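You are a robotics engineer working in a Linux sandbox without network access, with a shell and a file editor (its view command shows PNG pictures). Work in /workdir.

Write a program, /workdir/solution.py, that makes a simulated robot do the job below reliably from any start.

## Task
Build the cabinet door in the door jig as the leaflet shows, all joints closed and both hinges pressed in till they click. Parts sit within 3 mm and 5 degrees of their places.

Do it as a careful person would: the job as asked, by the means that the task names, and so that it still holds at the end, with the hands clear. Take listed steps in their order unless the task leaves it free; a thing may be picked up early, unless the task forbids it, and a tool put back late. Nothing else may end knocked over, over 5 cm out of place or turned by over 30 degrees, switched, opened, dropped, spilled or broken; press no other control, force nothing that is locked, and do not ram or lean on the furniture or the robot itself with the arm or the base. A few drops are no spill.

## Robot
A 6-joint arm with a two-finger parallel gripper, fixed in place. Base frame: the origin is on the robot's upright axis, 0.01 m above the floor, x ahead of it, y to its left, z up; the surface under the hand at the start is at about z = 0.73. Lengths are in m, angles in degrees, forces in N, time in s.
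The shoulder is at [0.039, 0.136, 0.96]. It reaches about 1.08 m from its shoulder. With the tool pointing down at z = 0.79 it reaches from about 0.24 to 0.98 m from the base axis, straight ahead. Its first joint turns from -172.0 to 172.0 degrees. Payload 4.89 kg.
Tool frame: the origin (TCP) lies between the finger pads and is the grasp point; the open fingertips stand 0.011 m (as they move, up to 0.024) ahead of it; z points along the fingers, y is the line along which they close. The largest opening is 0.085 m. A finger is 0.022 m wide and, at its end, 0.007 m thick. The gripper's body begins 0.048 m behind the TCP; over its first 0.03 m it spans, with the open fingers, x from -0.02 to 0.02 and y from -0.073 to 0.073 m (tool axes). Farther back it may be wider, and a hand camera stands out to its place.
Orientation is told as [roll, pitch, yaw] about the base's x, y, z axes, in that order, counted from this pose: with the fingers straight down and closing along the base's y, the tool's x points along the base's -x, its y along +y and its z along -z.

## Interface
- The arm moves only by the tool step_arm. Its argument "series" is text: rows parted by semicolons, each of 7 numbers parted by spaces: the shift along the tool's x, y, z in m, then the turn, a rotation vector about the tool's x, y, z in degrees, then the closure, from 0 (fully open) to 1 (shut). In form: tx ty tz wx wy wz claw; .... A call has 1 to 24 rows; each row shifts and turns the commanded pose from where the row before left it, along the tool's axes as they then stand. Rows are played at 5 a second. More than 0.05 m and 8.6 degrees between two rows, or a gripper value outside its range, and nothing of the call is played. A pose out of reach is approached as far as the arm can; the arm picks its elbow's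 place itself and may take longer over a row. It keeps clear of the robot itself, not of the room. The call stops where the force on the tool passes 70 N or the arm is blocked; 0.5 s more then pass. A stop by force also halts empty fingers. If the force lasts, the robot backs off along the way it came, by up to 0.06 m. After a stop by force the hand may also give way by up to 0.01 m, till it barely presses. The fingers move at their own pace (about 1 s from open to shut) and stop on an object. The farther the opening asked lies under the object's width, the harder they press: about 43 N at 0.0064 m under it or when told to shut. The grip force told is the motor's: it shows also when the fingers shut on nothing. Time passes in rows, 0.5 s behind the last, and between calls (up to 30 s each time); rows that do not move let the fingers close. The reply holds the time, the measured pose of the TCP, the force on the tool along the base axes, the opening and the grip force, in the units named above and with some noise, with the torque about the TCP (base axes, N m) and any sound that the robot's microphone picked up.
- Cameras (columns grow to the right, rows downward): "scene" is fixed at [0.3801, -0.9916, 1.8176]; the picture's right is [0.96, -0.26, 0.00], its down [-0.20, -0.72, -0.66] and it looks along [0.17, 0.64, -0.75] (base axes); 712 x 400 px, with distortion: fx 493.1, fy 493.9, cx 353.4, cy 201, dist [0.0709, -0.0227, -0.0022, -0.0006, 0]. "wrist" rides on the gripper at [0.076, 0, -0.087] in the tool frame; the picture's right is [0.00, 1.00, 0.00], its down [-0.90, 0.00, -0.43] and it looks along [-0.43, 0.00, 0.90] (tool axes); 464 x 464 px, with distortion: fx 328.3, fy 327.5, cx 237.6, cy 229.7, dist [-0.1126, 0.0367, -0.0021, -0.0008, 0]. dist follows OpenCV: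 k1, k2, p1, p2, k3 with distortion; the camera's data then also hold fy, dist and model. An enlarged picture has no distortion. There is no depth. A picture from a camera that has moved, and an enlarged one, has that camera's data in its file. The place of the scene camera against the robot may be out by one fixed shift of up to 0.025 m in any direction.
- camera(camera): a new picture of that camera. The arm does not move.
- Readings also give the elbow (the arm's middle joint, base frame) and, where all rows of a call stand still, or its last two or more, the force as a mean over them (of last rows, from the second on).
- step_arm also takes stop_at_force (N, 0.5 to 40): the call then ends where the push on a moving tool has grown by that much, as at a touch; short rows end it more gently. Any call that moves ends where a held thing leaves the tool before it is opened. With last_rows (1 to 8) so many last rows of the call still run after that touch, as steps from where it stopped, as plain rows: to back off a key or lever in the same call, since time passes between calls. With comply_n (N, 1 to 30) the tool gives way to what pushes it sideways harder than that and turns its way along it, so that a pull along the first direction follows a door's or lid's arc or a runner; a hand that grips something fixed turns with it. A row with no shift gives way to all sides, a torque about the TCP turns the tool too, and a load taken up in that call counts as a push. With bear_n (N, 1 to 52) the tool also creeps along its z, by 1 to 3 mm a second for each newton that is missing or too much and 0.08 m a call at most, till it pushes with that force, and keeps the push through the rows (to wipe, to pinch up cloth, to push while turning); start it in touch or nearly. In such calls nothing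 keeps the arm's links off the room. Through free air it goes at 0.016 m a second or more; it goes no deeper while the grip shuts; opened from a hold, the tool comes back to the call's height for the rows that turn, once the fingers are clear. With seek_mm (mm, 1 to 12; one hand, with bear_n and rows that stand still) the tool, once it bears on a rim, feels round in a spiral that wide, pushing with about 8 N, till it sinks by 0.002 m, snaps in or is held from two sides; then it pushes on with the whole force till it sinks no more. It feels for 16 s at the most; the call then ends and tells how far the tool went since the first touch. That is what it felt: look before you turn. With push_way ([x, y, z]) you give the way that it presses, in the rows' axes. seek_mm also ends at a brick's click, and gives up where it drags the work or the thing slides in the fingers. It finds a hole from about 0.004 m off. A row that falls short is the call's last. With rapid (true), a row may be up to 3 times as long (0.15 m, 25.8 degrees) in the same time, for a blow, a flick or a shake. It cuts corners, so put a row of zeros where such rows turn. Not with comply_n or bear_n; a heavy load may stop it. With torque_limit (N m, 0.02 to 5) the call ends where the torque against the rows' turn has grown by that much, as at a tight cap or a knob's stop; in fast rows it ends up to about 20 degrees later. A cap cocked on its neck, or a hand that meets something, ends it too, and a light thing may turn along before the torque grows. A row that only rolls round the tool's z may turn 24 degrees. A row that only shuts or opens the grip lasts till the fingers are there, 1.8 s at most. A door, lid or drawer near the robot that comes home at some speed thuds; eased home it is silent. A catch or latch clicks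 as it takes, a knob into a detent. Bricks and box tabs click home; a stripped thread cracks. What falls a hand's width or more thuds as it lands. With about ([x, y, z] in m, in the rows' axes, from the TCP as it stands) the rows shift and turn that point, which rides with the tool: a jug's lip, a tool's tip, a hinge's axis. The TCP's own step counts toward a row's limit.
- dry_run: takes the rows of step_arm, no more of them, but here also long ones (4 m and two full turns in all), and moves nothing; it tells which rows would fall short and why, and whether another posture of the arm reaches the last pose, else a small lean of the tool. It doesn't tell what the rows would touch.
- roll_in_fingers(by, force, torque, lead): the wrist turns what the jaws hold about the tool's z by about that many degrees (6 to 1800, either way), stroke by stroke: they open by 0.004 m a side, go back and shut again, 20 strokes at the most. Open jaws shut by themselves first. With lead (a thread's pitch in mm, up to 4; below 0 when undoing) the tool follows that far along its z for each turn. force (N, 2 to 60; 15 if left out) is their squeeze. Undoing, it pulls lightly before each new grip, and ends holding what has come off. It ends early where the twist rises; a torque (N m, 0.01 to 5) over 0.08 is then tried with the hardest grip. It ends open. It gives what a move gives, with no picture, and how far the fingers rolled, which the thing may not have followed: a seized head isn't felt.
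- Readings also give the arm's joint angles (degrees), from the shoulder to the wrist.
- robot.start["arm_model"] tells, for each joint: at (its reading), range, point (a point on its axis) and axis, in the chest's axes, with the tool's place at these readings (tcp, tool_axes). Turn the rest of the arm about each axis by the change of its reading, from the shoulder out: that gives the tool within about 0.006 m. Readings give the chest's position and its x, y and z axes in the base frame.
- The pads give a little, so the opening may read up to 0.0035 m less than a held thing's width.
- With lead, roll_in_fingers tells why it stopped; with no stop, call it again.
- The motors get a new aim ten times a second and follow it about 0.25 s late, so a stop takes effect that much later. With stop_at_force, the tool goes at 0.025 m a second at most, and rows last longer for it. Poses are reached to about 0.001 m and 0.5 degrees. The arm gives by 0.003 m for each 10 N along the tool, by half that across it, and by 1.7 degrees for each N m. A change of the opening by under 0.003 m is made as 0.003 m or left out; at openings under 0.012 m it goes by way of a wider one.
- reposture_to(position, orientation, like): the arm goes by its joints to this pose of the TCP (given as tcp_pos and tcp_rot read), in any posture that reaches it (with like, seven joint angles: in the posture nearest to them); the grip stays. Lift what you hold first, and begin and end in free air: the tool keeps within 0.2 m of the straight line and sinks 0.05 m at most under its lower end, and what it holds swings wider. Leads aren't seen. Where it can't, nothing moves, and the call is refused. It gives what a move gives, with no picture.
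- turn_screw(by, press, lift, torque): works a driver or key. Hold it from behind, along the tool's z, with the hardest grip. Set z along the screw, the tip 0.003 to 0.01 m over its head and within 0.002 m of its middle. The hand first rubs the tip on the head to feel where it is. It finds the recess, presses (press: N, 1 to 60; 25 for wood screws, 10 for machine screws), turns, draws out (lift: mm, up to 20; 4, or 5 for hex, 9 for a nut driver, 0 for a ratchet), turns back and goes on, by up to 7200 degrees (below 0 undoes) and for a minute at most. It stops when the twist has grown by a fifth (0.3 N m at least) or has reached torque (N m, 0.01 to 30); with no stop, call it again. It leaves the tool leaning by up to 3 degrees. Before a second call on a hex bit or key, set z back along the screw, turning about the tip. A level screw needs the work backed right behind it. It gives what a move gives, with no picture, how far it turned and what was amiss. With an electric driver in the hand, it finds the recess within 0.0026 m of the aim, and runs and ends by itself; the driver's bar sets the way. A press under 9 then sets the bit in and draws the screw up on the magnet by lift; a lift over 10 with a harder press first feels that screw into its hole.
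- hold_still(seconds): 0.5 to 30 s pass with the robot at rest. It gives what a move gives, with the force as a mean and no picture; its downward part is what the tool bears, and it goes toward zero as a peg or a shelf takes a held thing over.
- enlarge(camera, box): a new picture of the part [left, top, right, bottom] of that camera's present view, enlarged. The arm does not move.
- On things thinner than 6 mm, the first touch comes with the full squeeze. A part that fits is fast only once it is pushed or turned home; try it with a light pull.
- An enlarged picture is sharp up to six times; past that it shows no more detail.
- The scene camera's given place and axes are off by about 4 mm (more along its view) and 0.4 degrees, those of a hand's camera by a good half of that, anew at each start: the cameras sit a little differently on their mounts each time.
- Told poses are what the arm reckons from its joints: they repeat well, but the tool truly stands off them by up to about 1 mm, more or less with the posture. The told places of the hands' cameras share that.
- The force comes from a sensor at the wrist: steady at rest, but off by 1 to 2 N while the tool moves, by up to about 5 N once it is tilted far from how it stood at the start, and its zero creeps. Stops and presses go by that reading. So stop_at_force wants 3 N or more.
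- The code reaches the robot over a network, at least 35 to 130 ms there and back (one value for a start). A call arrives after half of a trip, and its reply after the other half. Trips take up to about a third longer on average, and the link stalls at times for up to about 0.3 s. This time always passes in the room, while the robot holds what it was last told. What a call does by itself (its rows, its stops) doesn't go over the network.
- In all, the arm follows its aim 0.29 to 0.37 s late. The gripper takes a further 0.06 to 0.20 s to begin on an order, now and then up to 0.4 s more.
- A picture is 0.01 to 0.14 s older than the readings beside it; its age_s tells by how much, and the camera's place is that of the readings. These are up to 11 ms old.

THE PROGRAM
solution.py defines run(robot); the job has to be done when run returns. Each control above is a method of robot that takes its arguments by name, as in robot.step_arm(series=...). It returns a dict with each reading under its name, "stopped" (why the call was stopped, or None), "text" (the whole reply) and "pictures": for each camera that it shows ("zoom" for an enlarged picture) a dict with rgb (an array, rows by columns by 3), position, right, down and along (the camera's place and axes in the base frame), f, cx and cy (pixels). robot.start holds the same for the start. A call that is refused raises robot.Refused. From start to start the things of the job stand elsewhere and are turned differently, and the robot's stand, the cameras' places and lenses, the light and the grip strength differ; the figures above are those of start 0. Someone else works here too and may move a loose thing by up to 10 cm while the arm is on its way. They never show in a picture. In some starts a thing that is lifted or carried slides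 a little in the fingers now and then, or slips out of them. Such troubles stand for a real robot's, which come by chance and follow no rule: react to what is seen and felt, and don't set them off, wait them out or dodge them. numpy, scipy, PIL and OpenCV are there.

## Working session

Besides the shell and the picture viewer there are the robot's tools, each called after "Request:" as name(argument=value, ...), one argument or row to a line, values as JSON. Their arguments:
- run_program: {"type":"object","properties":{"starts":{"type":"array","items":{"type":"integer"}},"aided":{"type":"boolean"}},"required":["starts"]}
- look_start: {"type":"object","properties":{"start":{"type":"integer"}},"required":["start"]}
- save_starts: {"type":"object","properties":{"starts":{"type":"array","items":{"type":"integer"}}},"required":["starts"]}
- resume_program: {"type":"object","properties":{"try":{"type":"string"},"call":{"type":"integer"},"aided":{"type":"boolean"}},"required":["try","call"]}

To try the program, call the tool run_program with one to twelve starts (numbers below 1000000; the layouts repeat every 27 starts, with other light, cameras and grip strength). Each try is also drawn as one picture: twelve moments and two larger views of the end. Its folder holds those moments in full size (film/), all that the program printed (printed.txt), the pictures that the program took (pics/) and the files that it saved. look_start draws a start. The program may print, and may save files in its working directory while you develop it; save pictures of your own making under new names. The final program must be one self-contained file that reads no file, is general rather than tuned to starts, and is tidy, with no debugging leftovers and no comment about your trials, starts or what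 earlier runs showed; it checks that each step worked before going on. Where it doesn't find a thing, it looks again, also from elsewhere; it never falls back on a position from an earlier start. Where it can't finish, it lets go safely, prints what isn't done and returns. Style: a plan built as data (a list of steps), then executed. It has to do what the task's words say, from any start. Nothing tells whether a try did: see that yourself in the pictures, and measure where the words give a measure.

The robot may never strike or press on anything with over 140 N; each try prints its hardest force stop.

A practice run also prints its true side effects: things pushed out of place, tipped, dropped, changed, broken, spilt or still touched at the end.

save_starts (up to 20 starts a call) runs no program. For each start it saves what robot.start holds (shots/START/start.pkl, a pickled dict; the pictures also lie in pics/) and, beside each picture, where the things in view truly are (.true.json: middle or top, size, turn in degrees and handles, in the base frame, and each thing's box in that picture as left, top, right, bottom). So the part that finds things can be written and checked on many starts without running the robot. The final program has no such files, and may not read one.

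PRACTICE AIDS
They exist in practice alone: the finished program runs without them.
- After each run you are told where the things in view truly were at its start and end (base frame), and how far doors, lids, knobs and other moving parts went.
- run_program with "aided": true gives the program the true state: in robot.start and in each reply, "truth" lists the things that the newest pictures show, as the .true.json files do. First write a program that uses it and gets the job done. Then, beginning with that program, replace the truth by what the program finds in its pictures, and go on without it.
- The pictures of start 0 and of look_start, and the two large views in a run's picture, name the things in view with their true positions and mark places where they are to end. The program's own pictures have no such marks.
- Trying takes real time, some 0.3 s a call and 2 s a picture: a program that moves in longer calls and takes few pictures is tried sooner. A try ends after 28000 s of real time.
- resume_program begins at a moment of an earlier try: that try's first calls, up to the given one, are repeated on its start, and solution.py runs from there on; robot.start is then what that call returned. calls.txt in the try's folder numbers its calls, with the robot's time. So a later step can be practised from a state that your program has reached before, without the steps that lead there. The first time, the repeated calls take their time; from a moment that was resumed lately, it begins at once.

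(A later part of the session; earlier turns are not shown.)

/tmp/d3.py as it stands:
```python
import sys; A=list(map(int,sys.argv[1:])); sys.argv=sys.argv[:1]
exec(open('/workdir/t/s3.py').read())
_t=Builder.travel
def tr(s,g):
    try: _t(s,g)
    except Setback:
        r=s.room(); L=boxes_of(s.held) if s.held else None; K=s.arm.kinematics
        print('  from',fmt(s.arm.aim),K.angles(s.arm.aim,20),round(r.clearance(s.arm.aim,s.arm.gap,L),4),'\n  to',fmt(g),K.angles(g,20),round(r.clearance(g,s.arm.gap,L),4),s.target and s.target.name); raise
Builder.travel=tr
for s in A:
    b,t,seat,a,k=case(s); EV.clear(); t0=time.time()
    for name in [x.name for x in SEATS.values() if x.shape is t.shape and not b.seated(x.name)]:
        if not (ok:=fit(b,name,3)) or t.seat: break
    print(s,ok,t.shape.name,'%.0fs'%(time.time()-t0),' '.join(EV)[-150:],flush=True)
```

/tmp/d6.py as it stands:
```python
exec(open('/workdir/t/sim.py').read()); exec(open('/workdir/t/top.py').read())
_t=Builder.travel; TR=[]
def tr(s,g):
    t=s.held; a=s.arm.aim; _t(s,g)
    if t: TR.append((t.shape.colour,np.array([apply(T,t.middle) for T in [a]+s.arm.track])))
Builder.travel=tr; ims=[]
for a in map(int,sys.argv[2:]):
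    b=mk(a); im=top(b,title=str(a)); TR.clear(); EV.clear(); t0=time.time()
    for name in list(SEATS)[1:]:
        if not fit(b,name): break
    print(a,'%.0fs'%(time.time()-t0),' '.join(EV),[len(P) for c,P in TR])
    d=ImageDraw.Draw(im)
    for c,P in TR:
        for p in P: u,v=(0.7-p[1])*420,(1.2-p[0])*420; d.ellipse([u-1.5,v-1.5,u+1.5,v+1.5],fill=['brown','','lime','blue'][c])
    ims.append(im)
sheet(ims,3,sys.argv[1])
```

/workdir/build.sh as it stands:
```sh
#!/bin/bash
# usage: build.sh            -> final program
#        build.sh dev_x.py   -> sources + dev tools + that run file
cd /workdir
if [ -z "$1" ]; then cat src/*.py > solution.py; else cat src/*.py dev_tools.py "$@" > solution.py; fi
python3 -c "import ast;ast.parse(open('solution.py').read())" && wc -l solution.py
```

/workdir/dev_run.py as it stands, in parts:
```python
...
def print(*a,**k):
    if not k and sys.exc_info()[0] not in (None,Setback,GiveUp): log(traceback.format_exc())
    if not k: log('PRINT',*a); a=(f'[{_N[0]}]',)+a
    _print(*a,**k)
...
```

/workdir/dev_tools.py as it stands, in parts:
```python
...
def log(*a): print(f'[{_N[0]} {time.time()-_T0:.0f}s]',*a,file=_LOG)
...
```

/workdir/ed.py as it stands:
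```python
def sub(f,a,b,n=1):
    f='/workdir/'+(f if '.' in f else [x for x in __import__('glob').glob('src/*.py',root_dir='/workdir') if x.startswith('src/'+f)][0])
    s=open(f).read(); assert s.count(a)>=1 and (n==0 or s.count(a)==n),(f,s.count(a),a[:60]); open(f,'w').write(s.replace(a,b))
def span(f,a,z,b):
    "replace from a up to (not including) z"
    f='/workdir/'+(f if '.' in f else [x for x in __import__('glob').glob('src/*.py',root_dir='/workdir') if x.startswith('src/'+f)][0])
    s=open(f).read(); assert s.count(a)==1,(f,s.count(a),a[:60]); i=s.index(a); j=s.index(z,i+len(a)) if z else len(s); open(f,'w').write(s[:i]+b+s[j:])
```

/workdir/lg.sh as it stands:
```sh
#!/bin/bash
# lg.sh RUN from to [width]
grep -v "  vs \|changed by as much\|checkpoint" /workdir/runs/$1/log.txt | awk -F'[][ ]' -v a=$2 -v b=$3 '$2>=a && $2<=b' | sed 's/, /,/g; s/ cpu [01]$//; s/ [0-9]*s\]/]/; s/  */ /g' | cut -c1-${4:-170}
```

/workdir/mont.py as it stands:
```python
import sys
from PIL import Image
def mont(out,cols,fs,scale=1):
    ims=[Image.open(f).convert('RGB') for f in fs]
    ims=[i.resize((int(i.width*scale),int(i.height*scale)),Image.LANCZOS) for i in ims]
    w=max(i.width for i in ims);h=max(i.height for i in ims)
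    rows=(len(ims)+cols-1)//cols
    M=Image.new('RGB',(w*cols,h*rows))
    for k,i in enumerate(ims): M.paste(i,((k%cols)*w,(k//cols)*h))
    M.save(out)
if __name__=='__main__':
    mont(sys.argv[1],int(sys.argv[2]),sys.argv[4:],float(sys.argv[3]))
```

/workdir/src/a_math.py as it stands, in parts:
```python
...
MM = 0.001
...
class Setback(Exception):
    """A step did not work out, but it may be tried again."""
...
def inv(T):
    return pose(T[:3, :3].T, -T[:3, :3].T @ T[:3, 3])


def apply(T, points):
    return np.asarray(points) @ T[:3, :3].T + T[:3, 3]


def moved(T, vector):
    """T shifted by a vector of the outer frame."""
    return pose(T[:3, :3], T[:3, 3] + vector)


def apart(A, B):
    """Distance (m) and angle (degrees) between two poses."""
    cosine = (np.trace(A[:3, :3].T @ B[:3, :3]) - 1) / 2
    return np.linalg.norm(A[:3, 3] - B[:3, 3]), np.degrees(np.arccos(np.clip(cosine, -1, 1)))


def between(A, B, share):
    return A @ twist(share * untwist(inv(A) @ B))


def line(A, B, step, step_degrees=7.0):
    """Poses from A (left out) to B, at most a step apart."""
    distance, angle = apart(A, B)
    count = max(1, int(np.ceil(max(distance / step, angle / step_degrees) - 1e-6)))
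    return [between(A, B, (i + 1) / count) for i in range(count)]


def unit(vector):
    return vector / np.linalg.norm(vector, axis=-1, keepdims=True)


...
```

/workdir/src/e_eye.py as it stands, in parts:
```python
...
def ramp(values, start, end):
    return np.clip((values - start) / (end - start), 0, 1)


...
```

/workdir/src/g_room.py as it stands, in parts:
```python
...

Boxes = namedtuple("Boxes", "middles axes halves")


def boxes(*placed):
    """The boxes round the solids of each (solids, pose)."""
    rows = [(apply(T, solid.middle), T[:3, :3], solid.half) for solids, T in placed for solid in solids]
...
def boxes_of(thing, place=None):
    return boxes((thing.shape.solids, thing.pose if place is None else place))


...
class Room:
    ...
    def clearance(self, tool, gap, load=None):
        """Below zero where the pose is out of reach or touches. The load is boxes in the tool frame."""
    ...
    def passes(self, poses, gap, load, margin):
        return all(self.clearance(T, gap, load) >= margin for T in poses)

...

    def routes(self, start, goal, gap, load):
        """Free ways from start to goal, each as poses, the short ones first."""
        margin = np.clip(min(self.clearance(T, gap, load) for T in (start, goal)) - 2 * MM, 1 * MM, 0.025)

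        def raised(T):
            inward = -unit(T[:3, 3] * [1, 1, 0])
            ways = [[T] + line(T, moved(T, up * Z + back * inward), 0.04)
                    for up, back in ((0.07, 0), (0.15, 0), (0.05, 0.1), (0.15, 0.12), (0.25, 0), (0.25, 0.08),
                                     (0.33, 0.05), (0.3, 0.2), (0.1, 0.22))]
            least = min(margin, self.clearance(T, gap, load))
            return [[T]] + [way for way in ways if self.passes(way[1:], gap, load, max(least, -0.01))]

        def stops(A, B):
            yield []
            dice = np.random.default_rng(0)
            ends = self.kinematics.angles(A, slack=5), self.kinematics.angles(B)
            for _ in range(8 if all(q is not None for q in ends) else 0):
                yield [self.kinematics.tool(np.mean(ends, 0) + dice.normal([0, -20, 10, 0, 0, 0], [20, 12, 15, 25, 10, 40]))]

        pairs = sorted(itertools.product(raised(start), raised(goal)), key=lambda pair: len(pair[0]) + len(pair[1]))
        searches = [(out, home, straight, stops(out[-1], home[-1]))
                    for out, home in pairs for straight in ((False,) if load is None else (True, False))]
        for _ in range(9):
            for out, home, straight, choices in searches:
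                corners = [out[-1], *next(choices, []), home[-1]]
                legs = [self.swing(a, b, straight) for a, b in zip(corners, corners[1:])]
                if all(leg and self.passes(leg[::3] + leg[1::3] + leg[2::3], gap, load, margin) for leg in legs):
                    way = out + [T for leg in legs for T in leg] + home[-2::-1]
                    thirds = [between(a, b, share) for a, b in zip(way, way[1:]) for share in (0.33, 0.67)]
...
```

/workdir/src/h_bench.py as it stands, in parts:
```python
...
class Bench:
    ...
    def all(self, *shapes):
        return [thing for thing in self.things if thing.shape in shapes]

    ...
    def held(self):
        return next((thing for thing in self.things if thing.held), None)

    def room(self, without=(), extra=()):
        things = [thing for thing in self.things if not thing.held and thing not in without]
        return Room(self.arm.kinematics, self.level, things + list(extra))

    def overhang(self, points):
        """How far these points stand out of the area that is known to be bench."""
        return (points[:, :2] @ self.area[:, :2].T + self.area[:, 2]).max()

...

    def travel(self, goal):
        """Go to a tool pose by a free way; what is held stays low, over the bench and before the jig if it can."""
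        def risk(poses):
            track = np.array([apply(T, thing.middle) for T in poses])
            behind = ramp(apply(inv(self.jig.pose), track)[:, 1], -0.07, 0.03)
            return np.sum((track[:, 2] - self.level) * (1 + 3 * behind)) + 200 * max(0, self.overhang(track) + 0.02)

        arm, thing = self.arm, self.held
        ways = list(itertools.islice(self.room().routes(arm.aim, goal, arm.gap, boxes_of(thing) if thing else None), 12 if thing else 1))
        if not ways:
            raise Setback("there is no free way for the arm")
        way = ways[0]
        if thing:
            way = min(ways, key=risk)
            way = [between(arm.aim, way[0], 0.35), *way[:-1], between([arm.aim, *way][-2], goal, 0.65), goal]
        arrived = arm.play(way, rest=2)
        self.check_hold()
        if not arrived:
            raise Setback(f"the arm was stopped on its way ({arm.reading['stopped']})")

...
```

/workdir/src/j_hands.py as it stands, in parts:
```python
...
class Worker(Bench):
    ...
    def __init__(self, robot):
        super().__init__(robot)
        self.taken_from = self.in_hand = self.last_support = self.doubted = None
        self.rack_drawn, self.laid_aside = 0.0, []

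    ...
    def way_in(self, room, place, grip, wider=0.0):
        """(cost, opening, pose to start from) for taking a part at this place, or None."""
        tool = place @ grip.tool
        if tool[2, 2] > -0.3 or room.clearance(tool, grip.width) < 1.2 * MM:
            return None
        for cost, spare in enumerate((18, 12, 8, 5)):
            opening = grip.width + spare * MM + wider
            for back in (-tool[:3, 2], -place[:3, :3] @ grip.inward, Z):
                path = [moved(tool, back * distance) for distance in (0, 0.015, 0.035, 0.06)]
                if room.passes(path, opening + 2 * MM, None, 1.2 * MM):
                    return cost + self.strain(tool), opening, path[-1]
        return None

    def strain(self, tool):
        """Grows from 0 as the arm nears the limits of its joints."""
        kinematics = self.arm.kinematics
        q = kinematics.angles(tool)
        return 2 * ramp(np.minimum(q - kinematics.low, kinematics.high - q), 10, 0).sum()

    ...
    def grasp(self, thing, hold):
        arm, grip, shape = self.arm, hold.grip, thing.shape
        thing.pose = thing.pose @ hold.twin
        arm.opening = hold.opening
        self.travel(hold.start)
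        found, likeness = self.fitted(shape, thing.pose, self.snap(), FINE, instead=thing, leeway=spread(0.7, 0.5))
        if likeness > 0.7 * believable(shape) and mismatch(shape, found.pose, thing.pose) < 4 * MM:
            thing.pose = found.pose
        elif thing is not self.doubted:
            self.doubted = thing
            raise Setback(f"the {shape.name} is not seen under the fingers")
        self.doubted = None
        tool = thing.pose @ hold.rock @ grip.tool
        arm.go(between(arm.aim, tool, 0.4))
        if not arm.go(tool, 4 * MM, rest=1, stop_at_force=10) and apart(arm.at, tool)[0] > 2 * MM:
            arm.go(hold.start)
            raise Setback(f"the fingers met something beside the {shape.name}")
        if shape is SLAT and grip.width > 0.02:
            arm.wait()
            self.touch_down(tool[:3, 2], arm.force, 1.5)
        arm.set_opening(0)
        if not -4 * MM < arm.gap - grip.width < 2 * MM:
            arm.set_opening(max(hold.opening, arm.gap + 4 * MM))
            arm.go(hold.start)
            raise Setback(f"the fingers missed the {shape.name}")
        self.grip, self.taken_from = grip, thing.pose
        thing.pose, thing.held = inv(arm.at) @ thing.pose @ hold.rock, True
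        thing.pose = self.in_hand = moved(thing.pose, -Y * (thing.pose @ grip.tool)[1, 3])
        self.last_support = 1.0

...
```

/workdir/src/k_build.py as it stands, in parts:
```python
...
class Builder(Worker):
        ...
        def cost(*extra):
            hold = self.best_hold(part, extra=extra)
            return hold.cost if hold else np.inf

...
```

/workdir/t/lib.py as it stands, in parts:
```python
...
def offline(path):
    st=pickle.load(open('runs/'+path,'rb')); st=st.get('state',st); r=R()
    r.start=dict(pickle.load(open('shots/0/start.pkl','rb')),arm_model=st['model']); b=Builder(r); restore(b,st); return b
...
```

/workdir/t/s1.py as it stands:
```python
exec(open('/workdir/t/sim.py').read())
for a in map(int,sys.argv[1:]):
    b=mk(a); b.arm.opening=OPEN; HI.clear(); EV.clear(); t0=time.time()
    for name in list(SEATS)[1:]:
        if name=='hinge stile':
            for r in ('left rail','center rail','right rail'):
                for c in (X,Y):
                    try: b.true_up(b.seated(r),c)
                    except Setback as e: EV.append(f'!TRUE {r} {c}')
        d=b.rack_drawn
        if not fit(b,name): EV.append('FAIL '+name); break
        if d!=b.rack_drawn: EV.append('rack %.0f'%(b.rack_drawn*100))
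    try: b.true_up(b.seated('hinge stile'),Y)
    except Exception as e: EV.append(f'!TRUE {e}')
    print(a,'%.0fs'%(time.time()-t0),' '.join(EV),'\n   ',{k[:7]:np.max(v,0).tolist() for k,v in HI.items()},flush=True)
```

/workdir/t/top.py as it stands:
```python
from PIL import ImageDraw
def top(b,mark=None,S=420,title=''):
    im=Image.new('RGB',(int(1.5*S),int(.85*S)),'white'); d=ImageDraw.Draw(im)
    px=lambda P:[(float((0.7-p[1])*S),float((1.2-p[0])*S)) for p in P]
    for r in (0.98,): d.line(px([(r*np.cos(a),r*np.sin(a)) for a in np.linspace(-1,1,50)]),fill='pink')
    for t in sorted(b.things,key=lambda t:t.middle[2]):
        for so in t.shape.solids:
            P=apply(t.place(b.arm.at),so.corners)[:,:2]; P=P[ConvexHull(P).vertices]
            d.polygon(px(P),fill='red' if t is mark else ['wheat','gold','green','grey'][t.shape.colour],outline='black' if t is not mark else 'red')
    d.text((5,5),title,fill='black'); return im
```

```bash
cd /workdir && timeout 500 python3 /tmp/d3.py 221 9 10 137 31 106 119 5 28
```

```text
  from [811.4, -254.9, 776.5] [169.22, 17.71, -45.77] [-23.179  74.554  22.069  71.406 107.464 148.806] -0.0222 
  to [753.2, -107.3, 947.1] [153.2, -7.82, 88.45] [-25.851  31.76  117.937 208.129  72.77  169.681] 0.025 left rail
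221 False end rail 7s er 3 !there is no free way for the arm
  from [288.7, -326.0, 1077.5] [0.0, 180.0, 0.16] [-74.618 -15.454 112.769  97.218  89.973 -74.618] 0.05 
  to [906.6, 181.0, 871.1] [115.23, -115.23, 22.4] [  9.118  66.083  28.368  90.788 111.708 -80.179] 0.0258 None
9 False end rail 12s !there is no free way for the arm
10 True end rail 16s er 2 aside er 0
137 True end rail 11s er 2 aside er 0
31 True plain stile 13s ch 2 aside ps 8 aside ps 0 !the plain stile was set down to be gripped anew ps 0
106 True plain stile 14s ch 2 aside ps 8 aside ps 0 !the plain stile was set down to be gripped anew ps 0
119 True hinge stile 7s hs 8 aside hs 0
5 True cup hinge 53s ch 4 drag18 ch 6 aside ch 0
28 True cup hinge 73s drag13 ch 4 aside ch 1 aside ch 0
```

```bash
cd /workdir && cat > /tmp/e.py <<'E'
from ed import *
sub('j','self.rack_drawn, self.laid_aside = 0.0, []','self.rack_drawn, self.laid_aside, self.missed = 0.0, [], []')
sub('j','''                    return cost + self.strain(tool), opening, path[-1]
''','''                    misses = sum(all(np.less(apart(tool, missed), (0.015, 20))) for missed in self.missed)
                    return cost + self.strain(tool) + 2 * misses, opening, path[-1]
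''')
sub('j','''        arm.opening = hold.opening
        self.travel(hold.start)
''','''        arm.opening = hold.opening
        self.missed.append(thing.pose @ hold.rock @ grip.tool)
        self.travel(hold.start)
''')
sub('j','''        self.grip, self.taken_from = grip, thing.pose
''','''        self.missed.pop()
        self.grip, self.taken_from = grip, thing.pose
''')
E
PYTHONPATH=. python3 /tmp/e.py; timeout 570 python3 t/s1.py 3 2>&1 | grep -v "^  " | sed 's/ss [0-9] //g'; grep -c OK /tmp/mc1.txt; grep FAIL /tmp/mc1.txt | cut -c1-200 | tail -n +5; pkill -f s3.py; mkdir -p bak/040; cp src/* bak/040; ./build.sh dev_run.py; sed -n 1,200p dev_tools.py | cut -c1-200 | grep -n "truth" | head -20
```

```text
3 39s er 0 aside ps 0 cr 0 er 0 er 0 rack 7 rack 0 hs 0 ch 1 ch 2 
72
2472 solution.py
14:            for t in r.get('truth') or []: _TRUTH[(t['name'],tuple(np.round(t['centre'],2)))]=t
17:            if r.get('truth'): _NOW[:]=r['truth']
63:def truth(b,*names):
73:    if s.last_support==1: pickle.dump(dict(state=state(s),views=_VIEWS[-len(views):],truth=list(_NOW)),open(f'held{_N[0]}.pkl','wb'))
```

Request:
run_program(
  starts=[54,55,61,66,67,68,69,70],
  aided=true,
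)

```text
start 54: the program ran to its end; ended at 1918 s after 1061 calls; force stops 0; side effects: cd hinge on the floor; picture: runs/040_start54/film.png
truly, at the start (base frame, m): plain stile middle [0.677, -0.087, 0.758], turned -90.0 degrees; end rail middle [0.8, 0.35, 0.743], turned 81.0 degrees; end rail middle [0.873, 0.219, 0.743], turned 16.0 degrees; center rail middle [0.581, 0.094, 0.753], turned -166.0 degrees; door slat middle [0.554, -0.495, 0.763], turned -84.0 degrees; door slat middle [0.59, -0.492, 0.763], turned -84.0 degrees; door slat middle [0.626, -0.489, 0.763], turned -84.0 degrees; door slat middle [0.662, -0.483, 0.763], turned -84.0 degrees; door slat middle [0.698, -0.482, 0.763], turned -84.0 degrees; door slat middle [0.733, -0.474, 0.763], turned -84.0 degrees; door slat middle [0.769, -0.473, 0.763], turned -84.0 degrees; door slat middle [0.805, -0.471, 0.763], turned -84.0 degrees; hinge stile middle [0.582, -0.076, 0.743], turned -76.0 degrees; cup hinge middle [0.544, 0.377, 0.743], turned 21.0 degrees; cup hinge middle [0.651, 0.367, 0.743], turned 50.0 degrees; rail block middle [0.731, 0.209, 0.749], turned -78.0 degrees
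truly, at the end (base frame, m): plain stile middle [0.757, -0.106, 0.77], turned 93.0 degrees; end rail middle [0.75, 0.064, 0.867], turned -87.0 degrees; end rail middle [0.766, -0.276, 0.867], turned 93.0 degrees; center rail middle [0.758, -0.106, 0.867], turned -87.0 degrees; door slat middle [0.761, -0.189, 0.925], turned -88.0 degrees; door slat middle [0.761, -0.188, 0.886], turned -87.0 degrees; door slat middle [0.761, -0.189, 0.846], turned -88.0 degrees; door slat middle [0.761, -0.189, 0.807], turned -87.0 degrees; door slat middle [0.754, -0.024, 0.925], turned -88.0 degrees; door slat middle [0.754, -0.024, 0.886], turned -88.0 degrees; door slat middle [0.754, -0.024, 0.846], turned -88.0 degrees; door slat middle [0.754, -0.024, 0.807], turned -87.0 degrees; hinge stile middle [0.758, -0.106, 0.964], turned -87.0 degrees; cup hinge middle [0.717, -0.003, 0.967], turned -87.0 degrees
[120] fit the center rail: the center rail is not where it was
[353] fit the left slat 2: the slat slipped out of the fingers
[667] fit the hinge stile: the hinge stile slipped out of the fingers
[756] fit the hinge stile: the hinge stile was set down to be gripped anew
[838] fit the left hinge: the cup hinge slipped out of the fingers
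[976] fit the right hinge: the cup hinge is not where it was
[1060] fit the right hinge: not found again: cup hinge
[1061] Not done: fit the right hinge; check the door; take the hand away

start 55: the program ran to its end; ended at 1409 s after 845 calls; force stops 0; side effects: none; picture: runs/040_start55/film.png
truly, at the start (base frame, m): plain stile middle [0.644, -0.046, 0.767], turned -84.0 degrees; end rail middle [0.513, 0.39, 0.751], turned 9.0 degrees; end rail middle [0.832, -0.045, 0.76], turned 133.0 degrees; center rail middle [0.684, -0.032, 0.751], turned -175.0 degrees; door slat middle [0.595, -0.364, 0.772], turned -90.0 degrees; door slat middle [0.631, -0.365, 0.772], turned -90.0 degrees; door slat middle [0.667, -0.366, 0.772], turned -90.0 degrees; door slat middle [0.703, -0.364, 0.772], turned -90.0 degrees; door slat middle [0.739, -0.367, 0.772], turned -90.0 degrees; door slat middle [0.775, -0.363, 0.772], turned -90.0 degrees; door slat middle [0.811, -0.366, 0.772], turned -90.0 degrees; door slat middle [0.847, -0.368, 0.772], turned -90.0 degrees; hinge stile middle [0.531, -0.039, 0.751], turned -85.0 degrees; cup hinge middle [0.517, 0.285, 0.752], turned -105.0 degrees; cup hinge middle [0.811, 0.358, 0.752], turned 32.0 degrees; rail block middle [0.668, 0.23, 0.758], turned -90.0 degrees
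truly, at the end (base frame, m): plain stile middle [0.756, -0.049, 0.779], turned 95.0 degrees; end rail middle [0.772, -0.218, 0.876], turned 95.0 degrees; end rail middle [0.74, 0.12, 0.876], turned -85.0 degrees; center rail middle [0.756, -0.049, 0.876], turned -85.0 degrees; door slat middle [0.764, -0.132, 0.934], turned -84.0 degrees; door slat middle [0.764, -0.131, 0.895], turned -84.0 degrees; door slat middle [0.764, -0.131, 0.855], turned -84.0 degrees; door slat middle [0.764, -0.131, 0.816], turned -85.0 degrees; door slat middle [0.748, 0.033, 0.934], turned -84.0 degrees; door slat middle [0.748, 0.033, 0.895], turned -84.0 degrees; door slat middle [0.748, 0.033, 0.855], turned -85.0 degrees; door slat middle [0.748, 0.033, 0.816], turned -85.0 degrees; hinge stile middle [0.756, -0.048, 0.973], turned -85.0 degrees; cup hinge middle [0.71, 0.053, 0.976], turned -85.0 degrees; cup hinge middle [0.73, -0.156, 0.976], turned -85.0 degrees
[77] fit the plain stile: the end rail slipped out of the fingers
[741] fit the right hinge: the cup hinge slipped out of the fingers
[845] The door is built.

start 61: the program ran to its end; ended at 1206 s after 802 calls; force stops 0; side effects: none; picture: runs/040_start61/film.png
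truly, at the start (base frame, m): plain stile middle [0.771, -0.08, 0.755], turned -82.0 degrees; end rail middle [0.639, 0.235, 0.74], turned 11.0 degrees; end rail middle [0.921, 0.294, 0.74], turned -162.0 degrees; center rail middle [0.727, 0.367, 0.74], turned 88.0 degrees; door slat middle [0.719, -0.425, 0.76], turned -86.0 degrees; door slat middle [0.755, -0.423, 0.76], turned -86.0 degrees; door slat middle [0.791, -0.421, 0.76], turned -86.0 degrees; door slat middle [0.827, -0.416, 0.76], turned -86.0 degrees; door slat middle [0.863, -0.417, 0.76], turned -86.0 degrees; door slat middle [0.898, -0.41, 0.76], turned -86.0 degrees; door slat middle [0.935, -0.41, 0.76], turned -86.0 degrees; door slat middle [0.971, -0.409, 0.76], turned -86.0 degrees; hinge stile middle [0.644, -0.083, 0.74], turned -89.0 degrees; cup hinge middle [0.681, 0.426, 0.74], turned 88.0 degrees; cup hinge middle [0.908, 0.116, 0.768], turned 54.0 degrees; rail block middle [0.785, 0.241, 0.746], turned -86.0 degrees
truly, at the end (base frame, m): plain stile middle [0.854, -0.054, 0.767], turned -86.0 degrees; end rail middle [0.866, -0.224, 0.864], turned 94.0 degrees; end rail middle [0.843, 0.116, 0.864], turned -86.0 degrees; center rail middle [0.855, -0.054, 0.864], turned -86.0 degrees; door slat middle [0.86, -0.136, 0.923], turned -86.0 degrees; door slat middle [0.86, -0.136, 0.883], turned -86.0 degrees; door slat middle [0.86, -0.137, 0.844], turned -86.0 degrees; door slat middle [0.86, -0.135, 0.804], turned -86.0 degrees; door slat middle [0.849, 0.029, 0.923], turned -86.0 degrees; door slat middle [0.849, 0.028, 0.883], turned -86.0 degrees; door slat middle [0.849, 0.029, 0.844], turned -86.0 degrees; door slat middle [0.849, 0.029, 0.804], turned -86.0 degrees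; hinge stile middle [0.854, -0.054, 0.962], turned -86.0 degrees; cup hinge middle [0.825, -0.161, 0.964], turned -86.0 degrees; cup hinge middle [0.811, 0.048, 0.964], turned -86.0 degrees
[65] fit the plain stile: the cup hinge is not seen under the fingers
[802] The door is built.

start 66: the program ran to its end; ended at 1327 s after 793 calls; force stops 0; side effects: none; picture: runs/040_start66/film.png
truly, at the start (base frame, m): plain stile middle [0.674, -0.113, 0.76], turned 80.0 degrees; end rail middle [0.884, 0.274, 0.752], turned -113.0 degrees; end rail middle [0.909, -0.036, 0.745], turned -169.0 degrees; center rail middle [0.771, 0.329, 0.745], turned -54.0 degrees; door slat middle [0.681, -0.447, 0.765], turned -99.0 degrees; door slat middle [0.716, -0.454, 0.765], turned -99.0 degrees; door slat middle [0.751, -0.461, 0.765], turned -99.0 degrees; door slat middle [0.787, -0.465, 0.765], turned -99.0 degrees; door slat middle [0.822, -0.474, 0.765], turned -99.0 degrees; door slat middle [0.859, -0.475, 0.765], turned -99.0 degrees; door slat middle [0.894, -0.484, 0.765], turned -99.0 degrees; door slat middle [0.929, -0.492, 0.765], turned -99.0 degrees; hinge stile middle [0.564, 0.182, 0.745], turned 94.0 degrees; cup hinge middle [0.949, 0.211, 0.773], turned 83.0 degrees; cup hinge middle [0.744, 0.401, 0.745], turned -92.0 degrees; rail block middle [0.784, 0.201, 0.751], turned -97.0 degrees
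truly, at the end (base frame, m): plain stile middle [0.798, -0.137, 0.772], turned 92.0 degrees; end rail middle [0.792, 0.033, 0.869], turned -88.0 degrees; end rail middle [0.805, -0.307, 0.869], turned 92.0 degrees; center rail middle [0.799, -0.137, 0.869], turned 92.0 degrees; door slat middle [0.802, -0.22, 0.927], turned 93.0 degrees; door slat middle [0.802, -0.22, 0.888], turned 92.0 degrees; door slat middle [0.802, -0.219, 0.849], turned 92.0 degrees; door slat middle [0.802, -0.219, 0.809], turned 92.0 degrees; door slat middle [0.795, -0.055, 0.927], turned 93.0 degrees; door slat middle [0.796, -0.055, 0.888], turned 92.0 degrees; door slat middle [0.796, -0.054, 0.849], turned 92.0 degrees; door slat middle [0.795, -0.054, 0.809], turned 92.0 degrees; hinge stile middle [0.798, -0.137, 0.966], turned -88.0 degrees; cup hinge middle [0.758, -0.034, 0.969], turned -88.0 degrees; cup hinge middle [0.766, -0.243, 0.969], turned -88.0 degrees
[82] fit the plain stile: the cup hinge is not where it was
[793] The door is built.

start 67: the program ran to its end; ended at 1235 s after 797 calls; force stops 0; side effects: none; picture: runs/040_start67/film.png
truly, at the start (base frame, m): plain stile middle [0.736, 0.018, 0.768], turned -88.0 degrees; end rail middle [0.934, 0.195, 0.759], turned 151.0 degrees; end rail middle [0.94, 0.088, 0.759], turned -23.0 degrees; center rail middle [0.7, 0.419, 0.753], turned 97.0 degrees; door slat middle [0.721, -0.425, 0.773], turned -63.0 degrees; door slat middle [0.754, -0.41, 0.773], turned -63.0 degrees; door slat middle [0.786, -0.395, 0.773], turned -63.0 degrees; door slat middle [0.817, -0.376, 0.773], turned -63.0 degrees; door slat middle [0.851, -0.363, 0.773], turned -63.0 degrees; door slat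 middle [0.881, -0.343, 0.773], turned -63.0 degrees; door slat middle [0.914, -0.329, 0.773], turned -63.0 degrees; door slat middle [0.947, -0.314, 0.773], turned -63.0 degrees; hinge stile middle [0.644, 0.187, 0.753], turned -97.0 degrees; cup hinge middle [0.845, 0.564, 0.753], turned 145.0 degrees; cup hinge middle [0.734, 0.508, 0.753], turned 60.0 degrees
truly, at the end (base frame, m): plain stile middle [0.844, 0.017, 0.78], turned -88.0 degrees; end rail middle [0.838, 0.187, 0.877], turned -88.0 degrees; end rail middle [0.85, -0.153, 0.877], turned 92.0 degrees; center rail middle [0.844, 0.017, 0.877], turned -88.0 degrees; door slat middle [0.847, -0.066, 0.935], turned 92.0 degrees; door slat middle [0.847, -0.066, 0.896], turned 92.0 degrees; door slat middle [0.847, -0.065, 0.856], turned 92.0 degrees; door slat middle [0.847, -0.066, 0.817], turned 92.0 degrees; door slat middle [0.841, 0.099, 0.935], turned 92.0 degrees; door slat middle [0.841, 0.099, 0.896], turned 92.0 degrees; door slat middle [0.841, 0.099, 0.856], turned 92.0 degrees; door slat middle [0.841, 0.099, 0.817], turned 92.0 degrees; hinge stile middle [0.844, 0.017, 0.974], turned -88.0 degrees; cup hinge middle [0.811, -0.089, 0.977], turned -88.0 degrees; cup hinge middle [0.804, 0.121, 0.977], turned -88.0 degrees
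[797] The door is built.

start 68: the program ran to its end; ended at 1118 s after 743 calls; force stops 0; side effects: none; picture: runs/040_start68/film.png
truly, at the start (base frame, m): plain stile middle [0.933, 0.068, 0.759], turned -85.0 degrees; end rail middle [0.802, -0.126, 0.756], turned -73.0 degrees; end rail middle [0.62, 0.103, 0.744], turned 0.0 degrees; center rail middle [0.709, 0.342, 0.744], turned 124.0 degrees; door slat middle [0.708, -0.549, 0.764], turned -66.0 degrees; door slat middle [0.741, -0.535, 0.764], turned -66.0 degrees; door slat middle [0.774, -0.522, 0.764], turned -66.0 degrees; door slat middle [0.806, -0.505, 0.764], turned -66.0 degrees; door slat middle [0.841, -0.494, 0.764], turned -66.0 degrees; door slat middle [0.872, -0.475, 0.764], turned -66.0 degrees; door slat middle [0.906, -0.464, 0.764], turned -66.0 degrees; door slat middle [0.94, -0.451, 0.764], turned -66.0 degrees; hinge stile middle [0.649, -0.199, 0.744], turned -81.0 degrees; cup hinge middle [0.82, 0.428, 0.744], turned -8.0 degrees; cup hinge middle [0.627, 0.363, 0.744], turned -54.0 degrees
truly, at the end (base frame, m): plain stile middle [0.842, -0.125, 0.771], turned -85.0 degrees; end rail middle [0.827, 0.044, 0.868], turned -85.0 degrees; end rail middle [0.857, -0.295, 0.868], turned 95.0 degrees; center rail middle [0.842, -0.125, 0.868], turned -85.0 degrees; door slat middle [0.849, -0.208, 0.927], turned -85.0 degrees; door slat middle [0.849, -0.208, 0.887], turned -85.0 degrees; door slat middle [0.849, -0.207, 0.848], turned -85.0 degrees; door slat middle [0.849, -0.207, 0.808], turned -85.0 degrees; door slat middle [0.835, -0.043, 0.927], turned -85.0 degrees; door slat middle [0.835, -0.043, 0.887], turned -85.0 degrees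; door slat middle [0.835, -0.044, 0.848], turned -85.0 degrees; door slat middle [0.835, -0.044, 0.808], turned 95.0 degrees; hinge stile middle [0.842, -0.126, 0.965], turned -85.0 degrees; cup hinge middle [0.797, -0.024, 0.969], turned -85.0 degrees; cup hinge middle [0.815, -0.233, 0.969], turned -85.0 degrees
[743] The door is built.

start 69: the program ran to its end; ended at 1144 s after 732 calls; force stops 0; side effects: none; picture: runs/040_start69/film.png
truly, at the start (base frame, m): plain stile middle [0.694, -0.088, 0.765], turned -85.0 degrees; end rail middle [0.885, 0.208, 0.749], turned -164.0 degrees; end rail middle [0.893, -0.101, 0.756], turned 122.0 degrees; center rail middle [0.751, 0.315, 0.749], turned 80.0 degrees; door slat middle [0.557, -0.455, 0.77], turned -87.0 degrees; door slat middle [0.593, -0.454, 0.77], turned -87.0 degrees; door slat middle [0.629, -0.453, 0.77], turned -87.0 degrees; door slat middle [0.665, -0.449, 0.77], turned -87.0 degrees; door slat middle [0.701, -0.45, 0.77], turned -87.0 degrees; door slat middle [0.737, -0.444, 0.77], turned -87.0 degrees; door slat middle [0.773, -0.445, 0.77], turned -87.0 degrees; door slat middle [0.809, -0.445, 0.77], turned -87.0 degrees; hinge stile middle [0.583, -0.095, 0.749], turned -98.0 degrees; cup hinge middle [0.851, 0.367, 0.75], turned 150.0 degrees; cup hinge middle [0.602, 0.376, 0.75], turned 165.0 degrees; slat block middle [0.683, -0.45, 0.751], turned -87.0 degrees
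truly, at the end (base frame, m): plain stile middle [0.778, -0.13, 0.777], turned 86.0 degrees; end rail middle [0.766, -0.3, 0.874], turned 86.0 degrees; end rail middle [0.79, 0.039, 0.874], turned -94.0 degrees; center rail middle [0.778, -0.13, 0.874], turned -94.0 degrees; door slat middle [0.772, -0.213, 0.932], turned -94.0 degrees; door slat middle [0.773, -0.213, 0.892], turned -94.0 degrees; door slat middle [0.773, -0.213, 0.853], turned -94.0 degrees; door slat middle [0.772, -0.213, 0.814], turned -94.0 degrees; door slat middle [0.784, -0.049, 0.932], turned -94.0 degrees; door slat middle [0.784, -0.048, 0.892], turned -94.0 degrees; door slat middle [0.784, -0.048, 0.853], turned 86.0 degrees; door slat middle [0.784, -0.048, 0.814], turned -94.0 degrees; hinge stile middle [0.778, -0.13, 0.971], turned -94.0 degrees; cup hinge middle [0.734, -0.232, 0.973], turned -94.0 degrees; cup hinge middle [0.749, -0.023, 0.973], turned -94.0 degrees
[63] fit the plain stile: the end rail is not where it was
[298] fit the left slat 2: the slat slipped out of the fingers
[732] The door is built.

start 70: the program ran to its end; ended at 1191 s after 785 calls; force stops 0; side effects: none; picture: runs/040_start70/film.png
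truly, at the start (base frame, m): plain stile middle [0.633, -0.045, 0.759], turned 94.0 degrees; end rail middle [0.802, 0.39, 0.744], turned 85.0 degrees; end rail middle [0.527, 0.292, 0.744], turned 141.0 degrees; center rail middle [0.743, 0.003, 0.756], turned 97.0 degrees; door slat middle [0.665, -0.367, 0.764], turned -82.0 degrees; door slat middle [0.7, -0.363, 0.764], turned -82.0 degrees; door slat middle [0.736, -0.359, 0.764], turned -82.0 degrees; door slat middle [0.772, -0.352, 0.764], turned -82.0 degrees; door slat middle [0.808, -0.35, 0.764], turned -82.0 degrees; door slat middle [0.843, -0.341, 0.764], turned -82.0 degrees; door slat middle [0.879, -0.34, 0.764], turned -82.0 degrees; door slat middle [0.915, -0.336, 0.764], turned -82.0 degrees; hinge stile middle [0.553, -0.019, 0.744], turned -93.0 degrees; cup hinge middle [0.833, 0.2, 0.744], turned -25.0 degrees; cup hinge middle [0.916, 0.296, 0.744], turned 88.0 degrees
truly, at the end (base frame, m): plain stile middle [0.762, -0.004, 0.771], turned -90.0 degrees; end rail middle [0.762, -0.174, 0.868], turned 90.0 degrees; end rail middle [0.762, 0.166, 0.868], turned -90.0 degrees; center rail middle [0.762, -0.004, 0.868], turned 90.0 degrees; door slat middle [0.762, -0.087, 0.926], turned -90.0 degrees; door slat middle [0.763, -0.087, 0.887], turned -90.0 degrees; door slat middle [0.763, -0.087, 0.847], turned -90.0 degrees; door slat middle [0.762, -0.087, 0.808], turned -90.0 degrees; door slat middle [0.763, 0.078, 0.926], turned -90.0 degrees; door slat middle [0.763, 0.078, 0.887], turned -90.0 degrees; door slat middle [0.763, 0.078, 0.847], turned -90.0 degrees; door slat middle [0.762, 0.079, 0.808], turned -90.0 degrees; hinge stile middle [0.762, -0.004, 0.965], turned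 -90.0 degrees; cup hinge middle [0.726, 0.101, 0.968], turned -90.0 degrees; cup hinge middle [0.726, -0.109, 0.968], turned -90.0 degrees
[785] The door is built.
```

```bash
cd /workdir; ./lg.sh 040_start54 825 860 230; grep -E "^ *83[5-8] " runs/040_start54/calls.txt | cut -c1-260; ls runs/040_start54 | head -5; ./lg.sh 040_start55 730 760 200
```

```text
[829] refresh cup hinge [535.7,399.8,749.7] [16.15,3.9,21.2] [0.7,-0.3,0.1]
[829] next_move cup hinge seat=True cost 0.3 grip [0.0,-44.2,24.4] [-100.84,-100.84,-41.77] open 36 rock 0
[836] take gap 17.9/17.5
[837] ! heard: thud | stopped in row 18: the held thing left the tool; the commanded pose is now the measured one [-2.4,1.8,-2.0] 0.0
[838] ! heard: thud,thud [-2.7,2.4,-1.5] 0.0
[838] PRINT fit the left hinge: the cup hinge slipped out of the fingers
[850] find_missing ['cup hinge'] [('hinge stile',[-1.2,-1.3,0.3])] cpu 4
[850] find_missing ['cup hinge'] [('hinge stile',[-1.2,-1.3,0.3])] cpu 4
835 1446.7 s step_arm
836 1448.8 s step_arm
837 1453.7 s step_arm
838 1455.3 s step_arm
calls.txt
ck1060.pkl
ck1061.pkl
ck113.pkl
ck120.pkl
[732] refresh cup hinge [797.6,380.2,758.0] [15.93,5.03,31.93] [-0.2,1.2,-0.6]
[732] next_move cup hinge seat=True cost 3.0 grip [0.0,-24.8,26.0] [110.4,110.4,-29.58] open 36 rock 0
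[739] take gap 17.9/17.5
[740] ! stopped in row 5: the held thing left the tool; the commanded pose is now the measured one [-0.8,-0.2,-0.4] 0.0
[741] PRINT fit the right hinge: the cup hinge slipped out of the fingers
[753] find_missing [] [('cup hinge',[0.5,1.4,-1.5])] cpu 6
[753] find_missing [] [('cup hinge',[0.5,1.4,-1.5])]
[753] next_move cup hinge seat=None cost 4.0 grip [0.0,-20.7,-12.8] [11.77,11.77,-89.44] open 36 rock 0 cpu 4
[759] refresh cup hinge [885.4,337.0,760.9] [20.21,-177.58,-3.59] [0.1,1.0,0.1]
[759] next_move cup hinge seat=None cost 4.0 grip [0.0,-20.7,-12.8] [11.77,11.77,-89.44] open 36 rock 0 cpu 4
```

View /workdir/runs/040_start54/film.png

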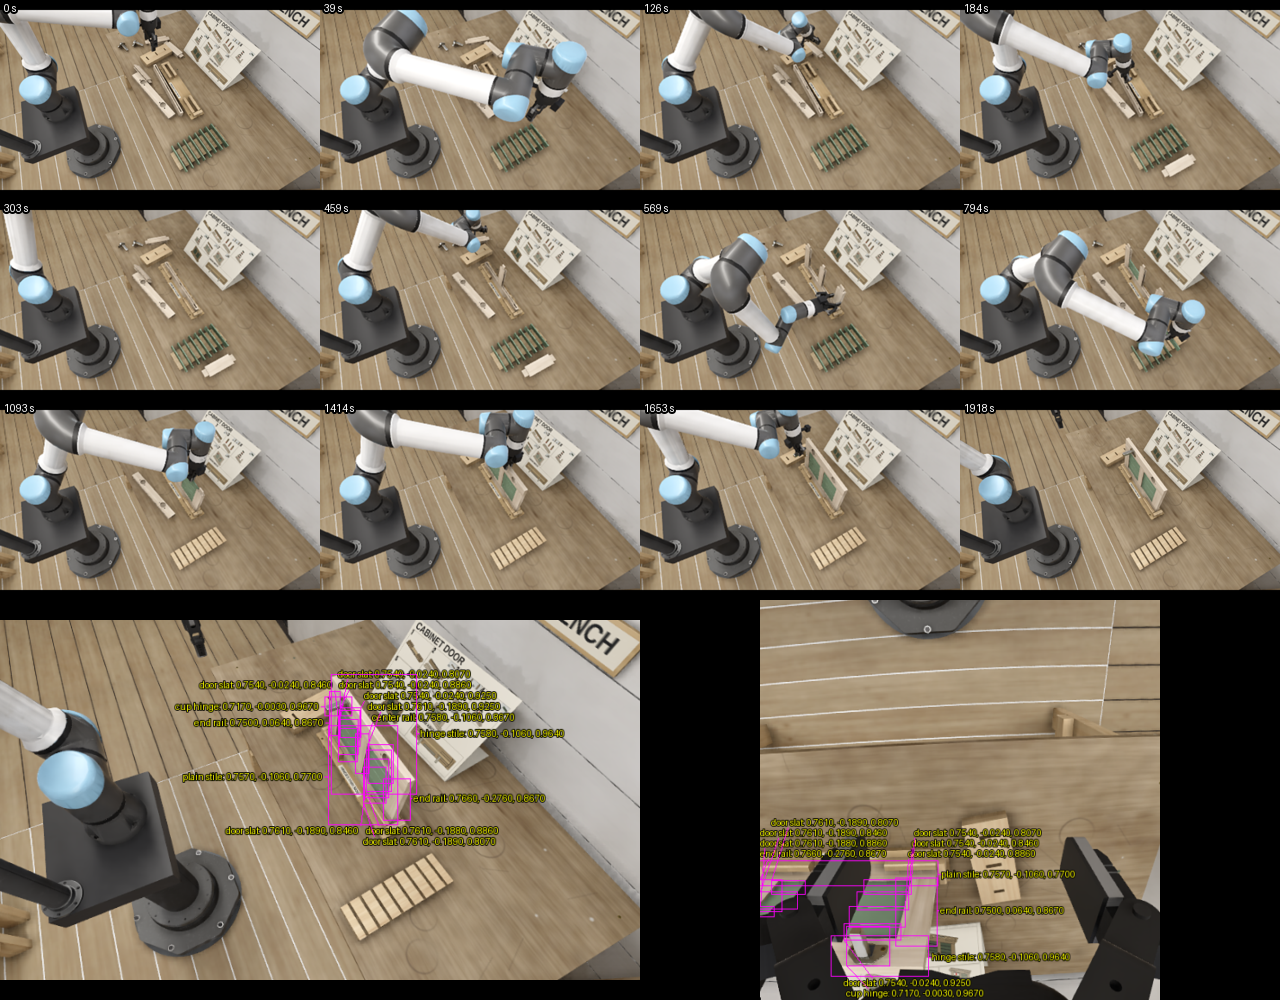

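```bash
cd /workdir && cat > /tmp/d8.py <<'E'
exec(open('/workdir/t/lib.py').read())
for lg in sorted(glob.glob('runs/0[2-4]*/log.txt')):
    run=lg.split('/')[1]; txt=open(lg).read()
    for m in re.finditer(r'\[(\d+) \d+s\] PRINT .*: the (.*) slipped out',txt):
        n=int(m[1]); recs=sorted(int(re.findall(r'rec(\d+)',f)[0]) for f in glob.glob(f'runs/{run}/rec*.pkl')); recs=[r for r in recs if r>n]
        try: a=offline(f'{run}/ck{n}.pkl'); b=offline(f'{run}/rec{recs[0]}.pkl')
        except Exception as e: continue
        t=b.things[-1]; inj='DROP' in txt[max(0,m.start()-500):m.start()]; J=inv(a.jig.pose); p=apply(J,a.last_seen)*1e3; q=apply(J,t.middle)*1e3
        if t.shape.name==m[2] and (m[2]=='cup hinge' or not inj): print(run,n,m[2][:9],'inj' if inj else 'REAL',p.round(),(q-p)[:2].round())
E
python3 /tmp/d8.py
```

```text
032_start29 93 plain sti REAL [   8. -102.   68.] [-0.  0.]
032_start29 2365 hinge sti REAL [ -22. -184.  347.] [80. 59.]
032_start29 2391 hinge sti REAL [-22. -78. 367.] [ 31. -19.]
033_start30 968 cup hinge inj [ -84. -146.  276.] [  83. -111.]
033_start35 1456 cup hinge inj [-318. -216.   72.] [-13.   2.]
033_start36 73 cup hinge inj [-431.   53.   55.] [ 35. -72.]
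033_start38 707 cup hinge inj [-212. -131.  142.] [-113.   16.]
033_start40 1866 cup hinge inj [-316. -130.  138.] [280.  90.]
040_start54 353 slat REAL [367.  -6.  74.] [2. 0.]
040_start54 667 hinge sti REAL [-10. -44. 288.] [  -1. -186.]
040_start54 838 cup hinge REAL [-132.  -79.  208.] [-121.  305.]
040_start55 77 end rail REAL [-473.  -87.   15.] [-3. 19.]
040_start55 741 cup hinge REAL [-377.   21.  147.] [ 31. 148.]
040_start69 298 slat REAL [315.  16.  73.] [-1.  0.]
```

```bash
cd /workdir && cat > /tmp/e.py <<'E'
from ed import *
span('g','    def routes(self','        def stops(','''    def routes(self, start, goal, gap, load, cost=len):
        """Free ways from start to goal, each as poses; those that promise a low cost first."""
        margin = np.clip(min(self.clearance(T, gap, load) for T in (start, goal)) - 2 * MM, 1 * MM, 0.025)

        def leads(T):
            inward = -unit(T[:3, 3] * [1, 1, 0])
            ways = [[T] + line(T, moved(T, up * Z + back * inward), 0.04) for up, back in LEADS]
            least = min(margin, self.clearance(T, gap, load))
            return [[T]] + [way for way in ways if self.passes(way[1:], gap, load, max(least, -0.01))]

        def promise(pair):
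            out, home = pair
            return cost(out + [between(out[-1], home[-1], share) for share in np.linspace(0, 1, 20)] + home)

''')
sub('g','''        pairs = sorted(itertools.product(raised(start), raised(goal)), key=lambda pair: len(pair[0]) + len(pair[1]))
''','''        pairs = sorted(itertools.product(leads(start), leads(goal)), key=promise)
''')
sub('g','''Boxes = namedtuple("Boxes", "middles axes halves")
''','''Boxes = namedtuple("Boxes", "middles axes halves")
# Straight moves (up, toward the base) with which a way may begin or end.
LEADS = ((0.03, 0), (0.07, 0), (0.15, 0), (0.05, 0.1), (0.15, 0.12), (0.25, 0), (0.25, 0.08), (0.33, 0.05), (0.3, 0.2),
         (0.1, 0.22), (0.01, -0.08), (-0.08, 0), (-0.12, 0), (-0.15, 0.02))
''')
span('h','    def travel(self','        way = ways[0]','''    def risk(self, poses):
        """Grows with the chance that the held part, if it fell on this way, would end off the bench or behind the jig."""
        track = np.array([apply(T, self.held.middle) for T in poses])
        bounce = 0.015 + 0.4 * np.abs(track[:, 2] - self.level)
        edge = np.array([self.overhang(point[None]) for point in track]) - 0.06
        along, behind, _ = apply(inv(self.jig.pose), track).T
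        return np.sum(bounce + np.exp(edge / bounce) + 0.4 * ramp(behind / bounce, -1, 1) * ramp(np.abs(along), 0.4, 0.2))

    def travel(self, goal):
        """Go to a tool pose by a free way: a short one, or with a part in the hand one of little risk."""
        arm, thing = self.arm, self.held
        load = (boxes_of(thing), self.risk) if thing else (None, len)
        ways = list(itertools.islice(self.room().routes(arm.aim, goal, arm.gap, *load), 10 if thing else 1))
        if not ways:
            raise Setback("there is no free way for the arm")
''')
sub('h','min(ways, key=risk)','min(ways, key=self.risk)')
sub('g','load, cost=len):','load, cost):')
E
PYTHONPATH=. python3 /tmp/e.py; grep -n "\.routes(" src/*.py; sed -i "s/\[len(P) for c,P in TR\]/[(len(P),round(100*np.mean(P[:,2]-b.level))) for c,P in TR]/" /tmp/d6.py
(python3 /tmp/d6.py t/b.png 0 5 7 > /tmp/o1.txt 2>&1 &); python3 /tmp/d6.py t/c.png 12 14 16 | sed 's/ss [0-9] //g; s/, /,/g'; sleep 30; cat /tmp/o1.txt | tail -5| sed 's/ss [0-9] //g; s/, /,/g'; python3 mont.py t/a.png 1 1 t/b.png t/c.png
```

```text
src/h_bench.py:86:        ways = list(itertools.islice(self.room().routes(arm.aim, goal, arm.gap, *load), 10 if thing else 1))
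12 84s ch 0 aside er 6 aside ps 0 cr 0 er 0 er 3 hs 0 ch 0 ch 0 [(19,11),(28,12),(8,10),(41,15),(35,16),(31,21),(38,23),(34,22),(34,22),(36,26),(36,22),(36,22),(36,22),(33,21),(35,17),(64,10),(22,11)]
14 45s er 0 aside ps 0 cr 0 er 0 er 0 hs 0 ch 0 ch 1 [(16,7),(36,13),(32,15),(25,13),(29,14),(42,23),(20,20),(19,21),(20,22),(15,20),(15,22),(15,20),(38,21),(20,19),(23,11),(24,10)]
16 61s cr 0 aside ch 4 aside ch 4 aside ps 0 cr 0 er 0 er 1 hs 0 ch 4 ch 0 [(63,15),(22,6),(26,10),(31,10),(34,15),(30,14),(29,17),(18,21),(18,22),(23,24),(19,23),(18,21),(17,22),(16,22),(16,20),(18,19),(22,12),(20,11)]
0 75s er 7 aside ps 0 cr 5 er 0 er 3 hs 0 ch 0 ch 2 [(31,12),(7,9),(45,15),(35,15),(19,13),(38,22),(39,22),(36,22),(37,22),(36,21),(39,21),(33,22),(35,21),(19,18),(25,11),(33,19)]
5 55s er 0 aside ps 0 cr 1 er 0 er 0 hs 0 ch 1 ch 2 [(19,8),(7,9),(28,15),(35,16),(28,15),(37,22),(37,22),(35,22),(35,22),(36,25),(34,21),(38,21),(38,21),(19,19),(24,11),(47,24)]
7 65s ch 0 aside er 9 aside ps 0 cr 0 er 5 er 3 hs 0 ch 1 ch 1 [(31,12),(8,7),(36,12),(35,15),(24,14),(54,18),(20,23),(20,23),(19,20),(20,23),(17,22),(16,20),(15,22),(16,20),(19,19),(17,16),(34,19)]
```

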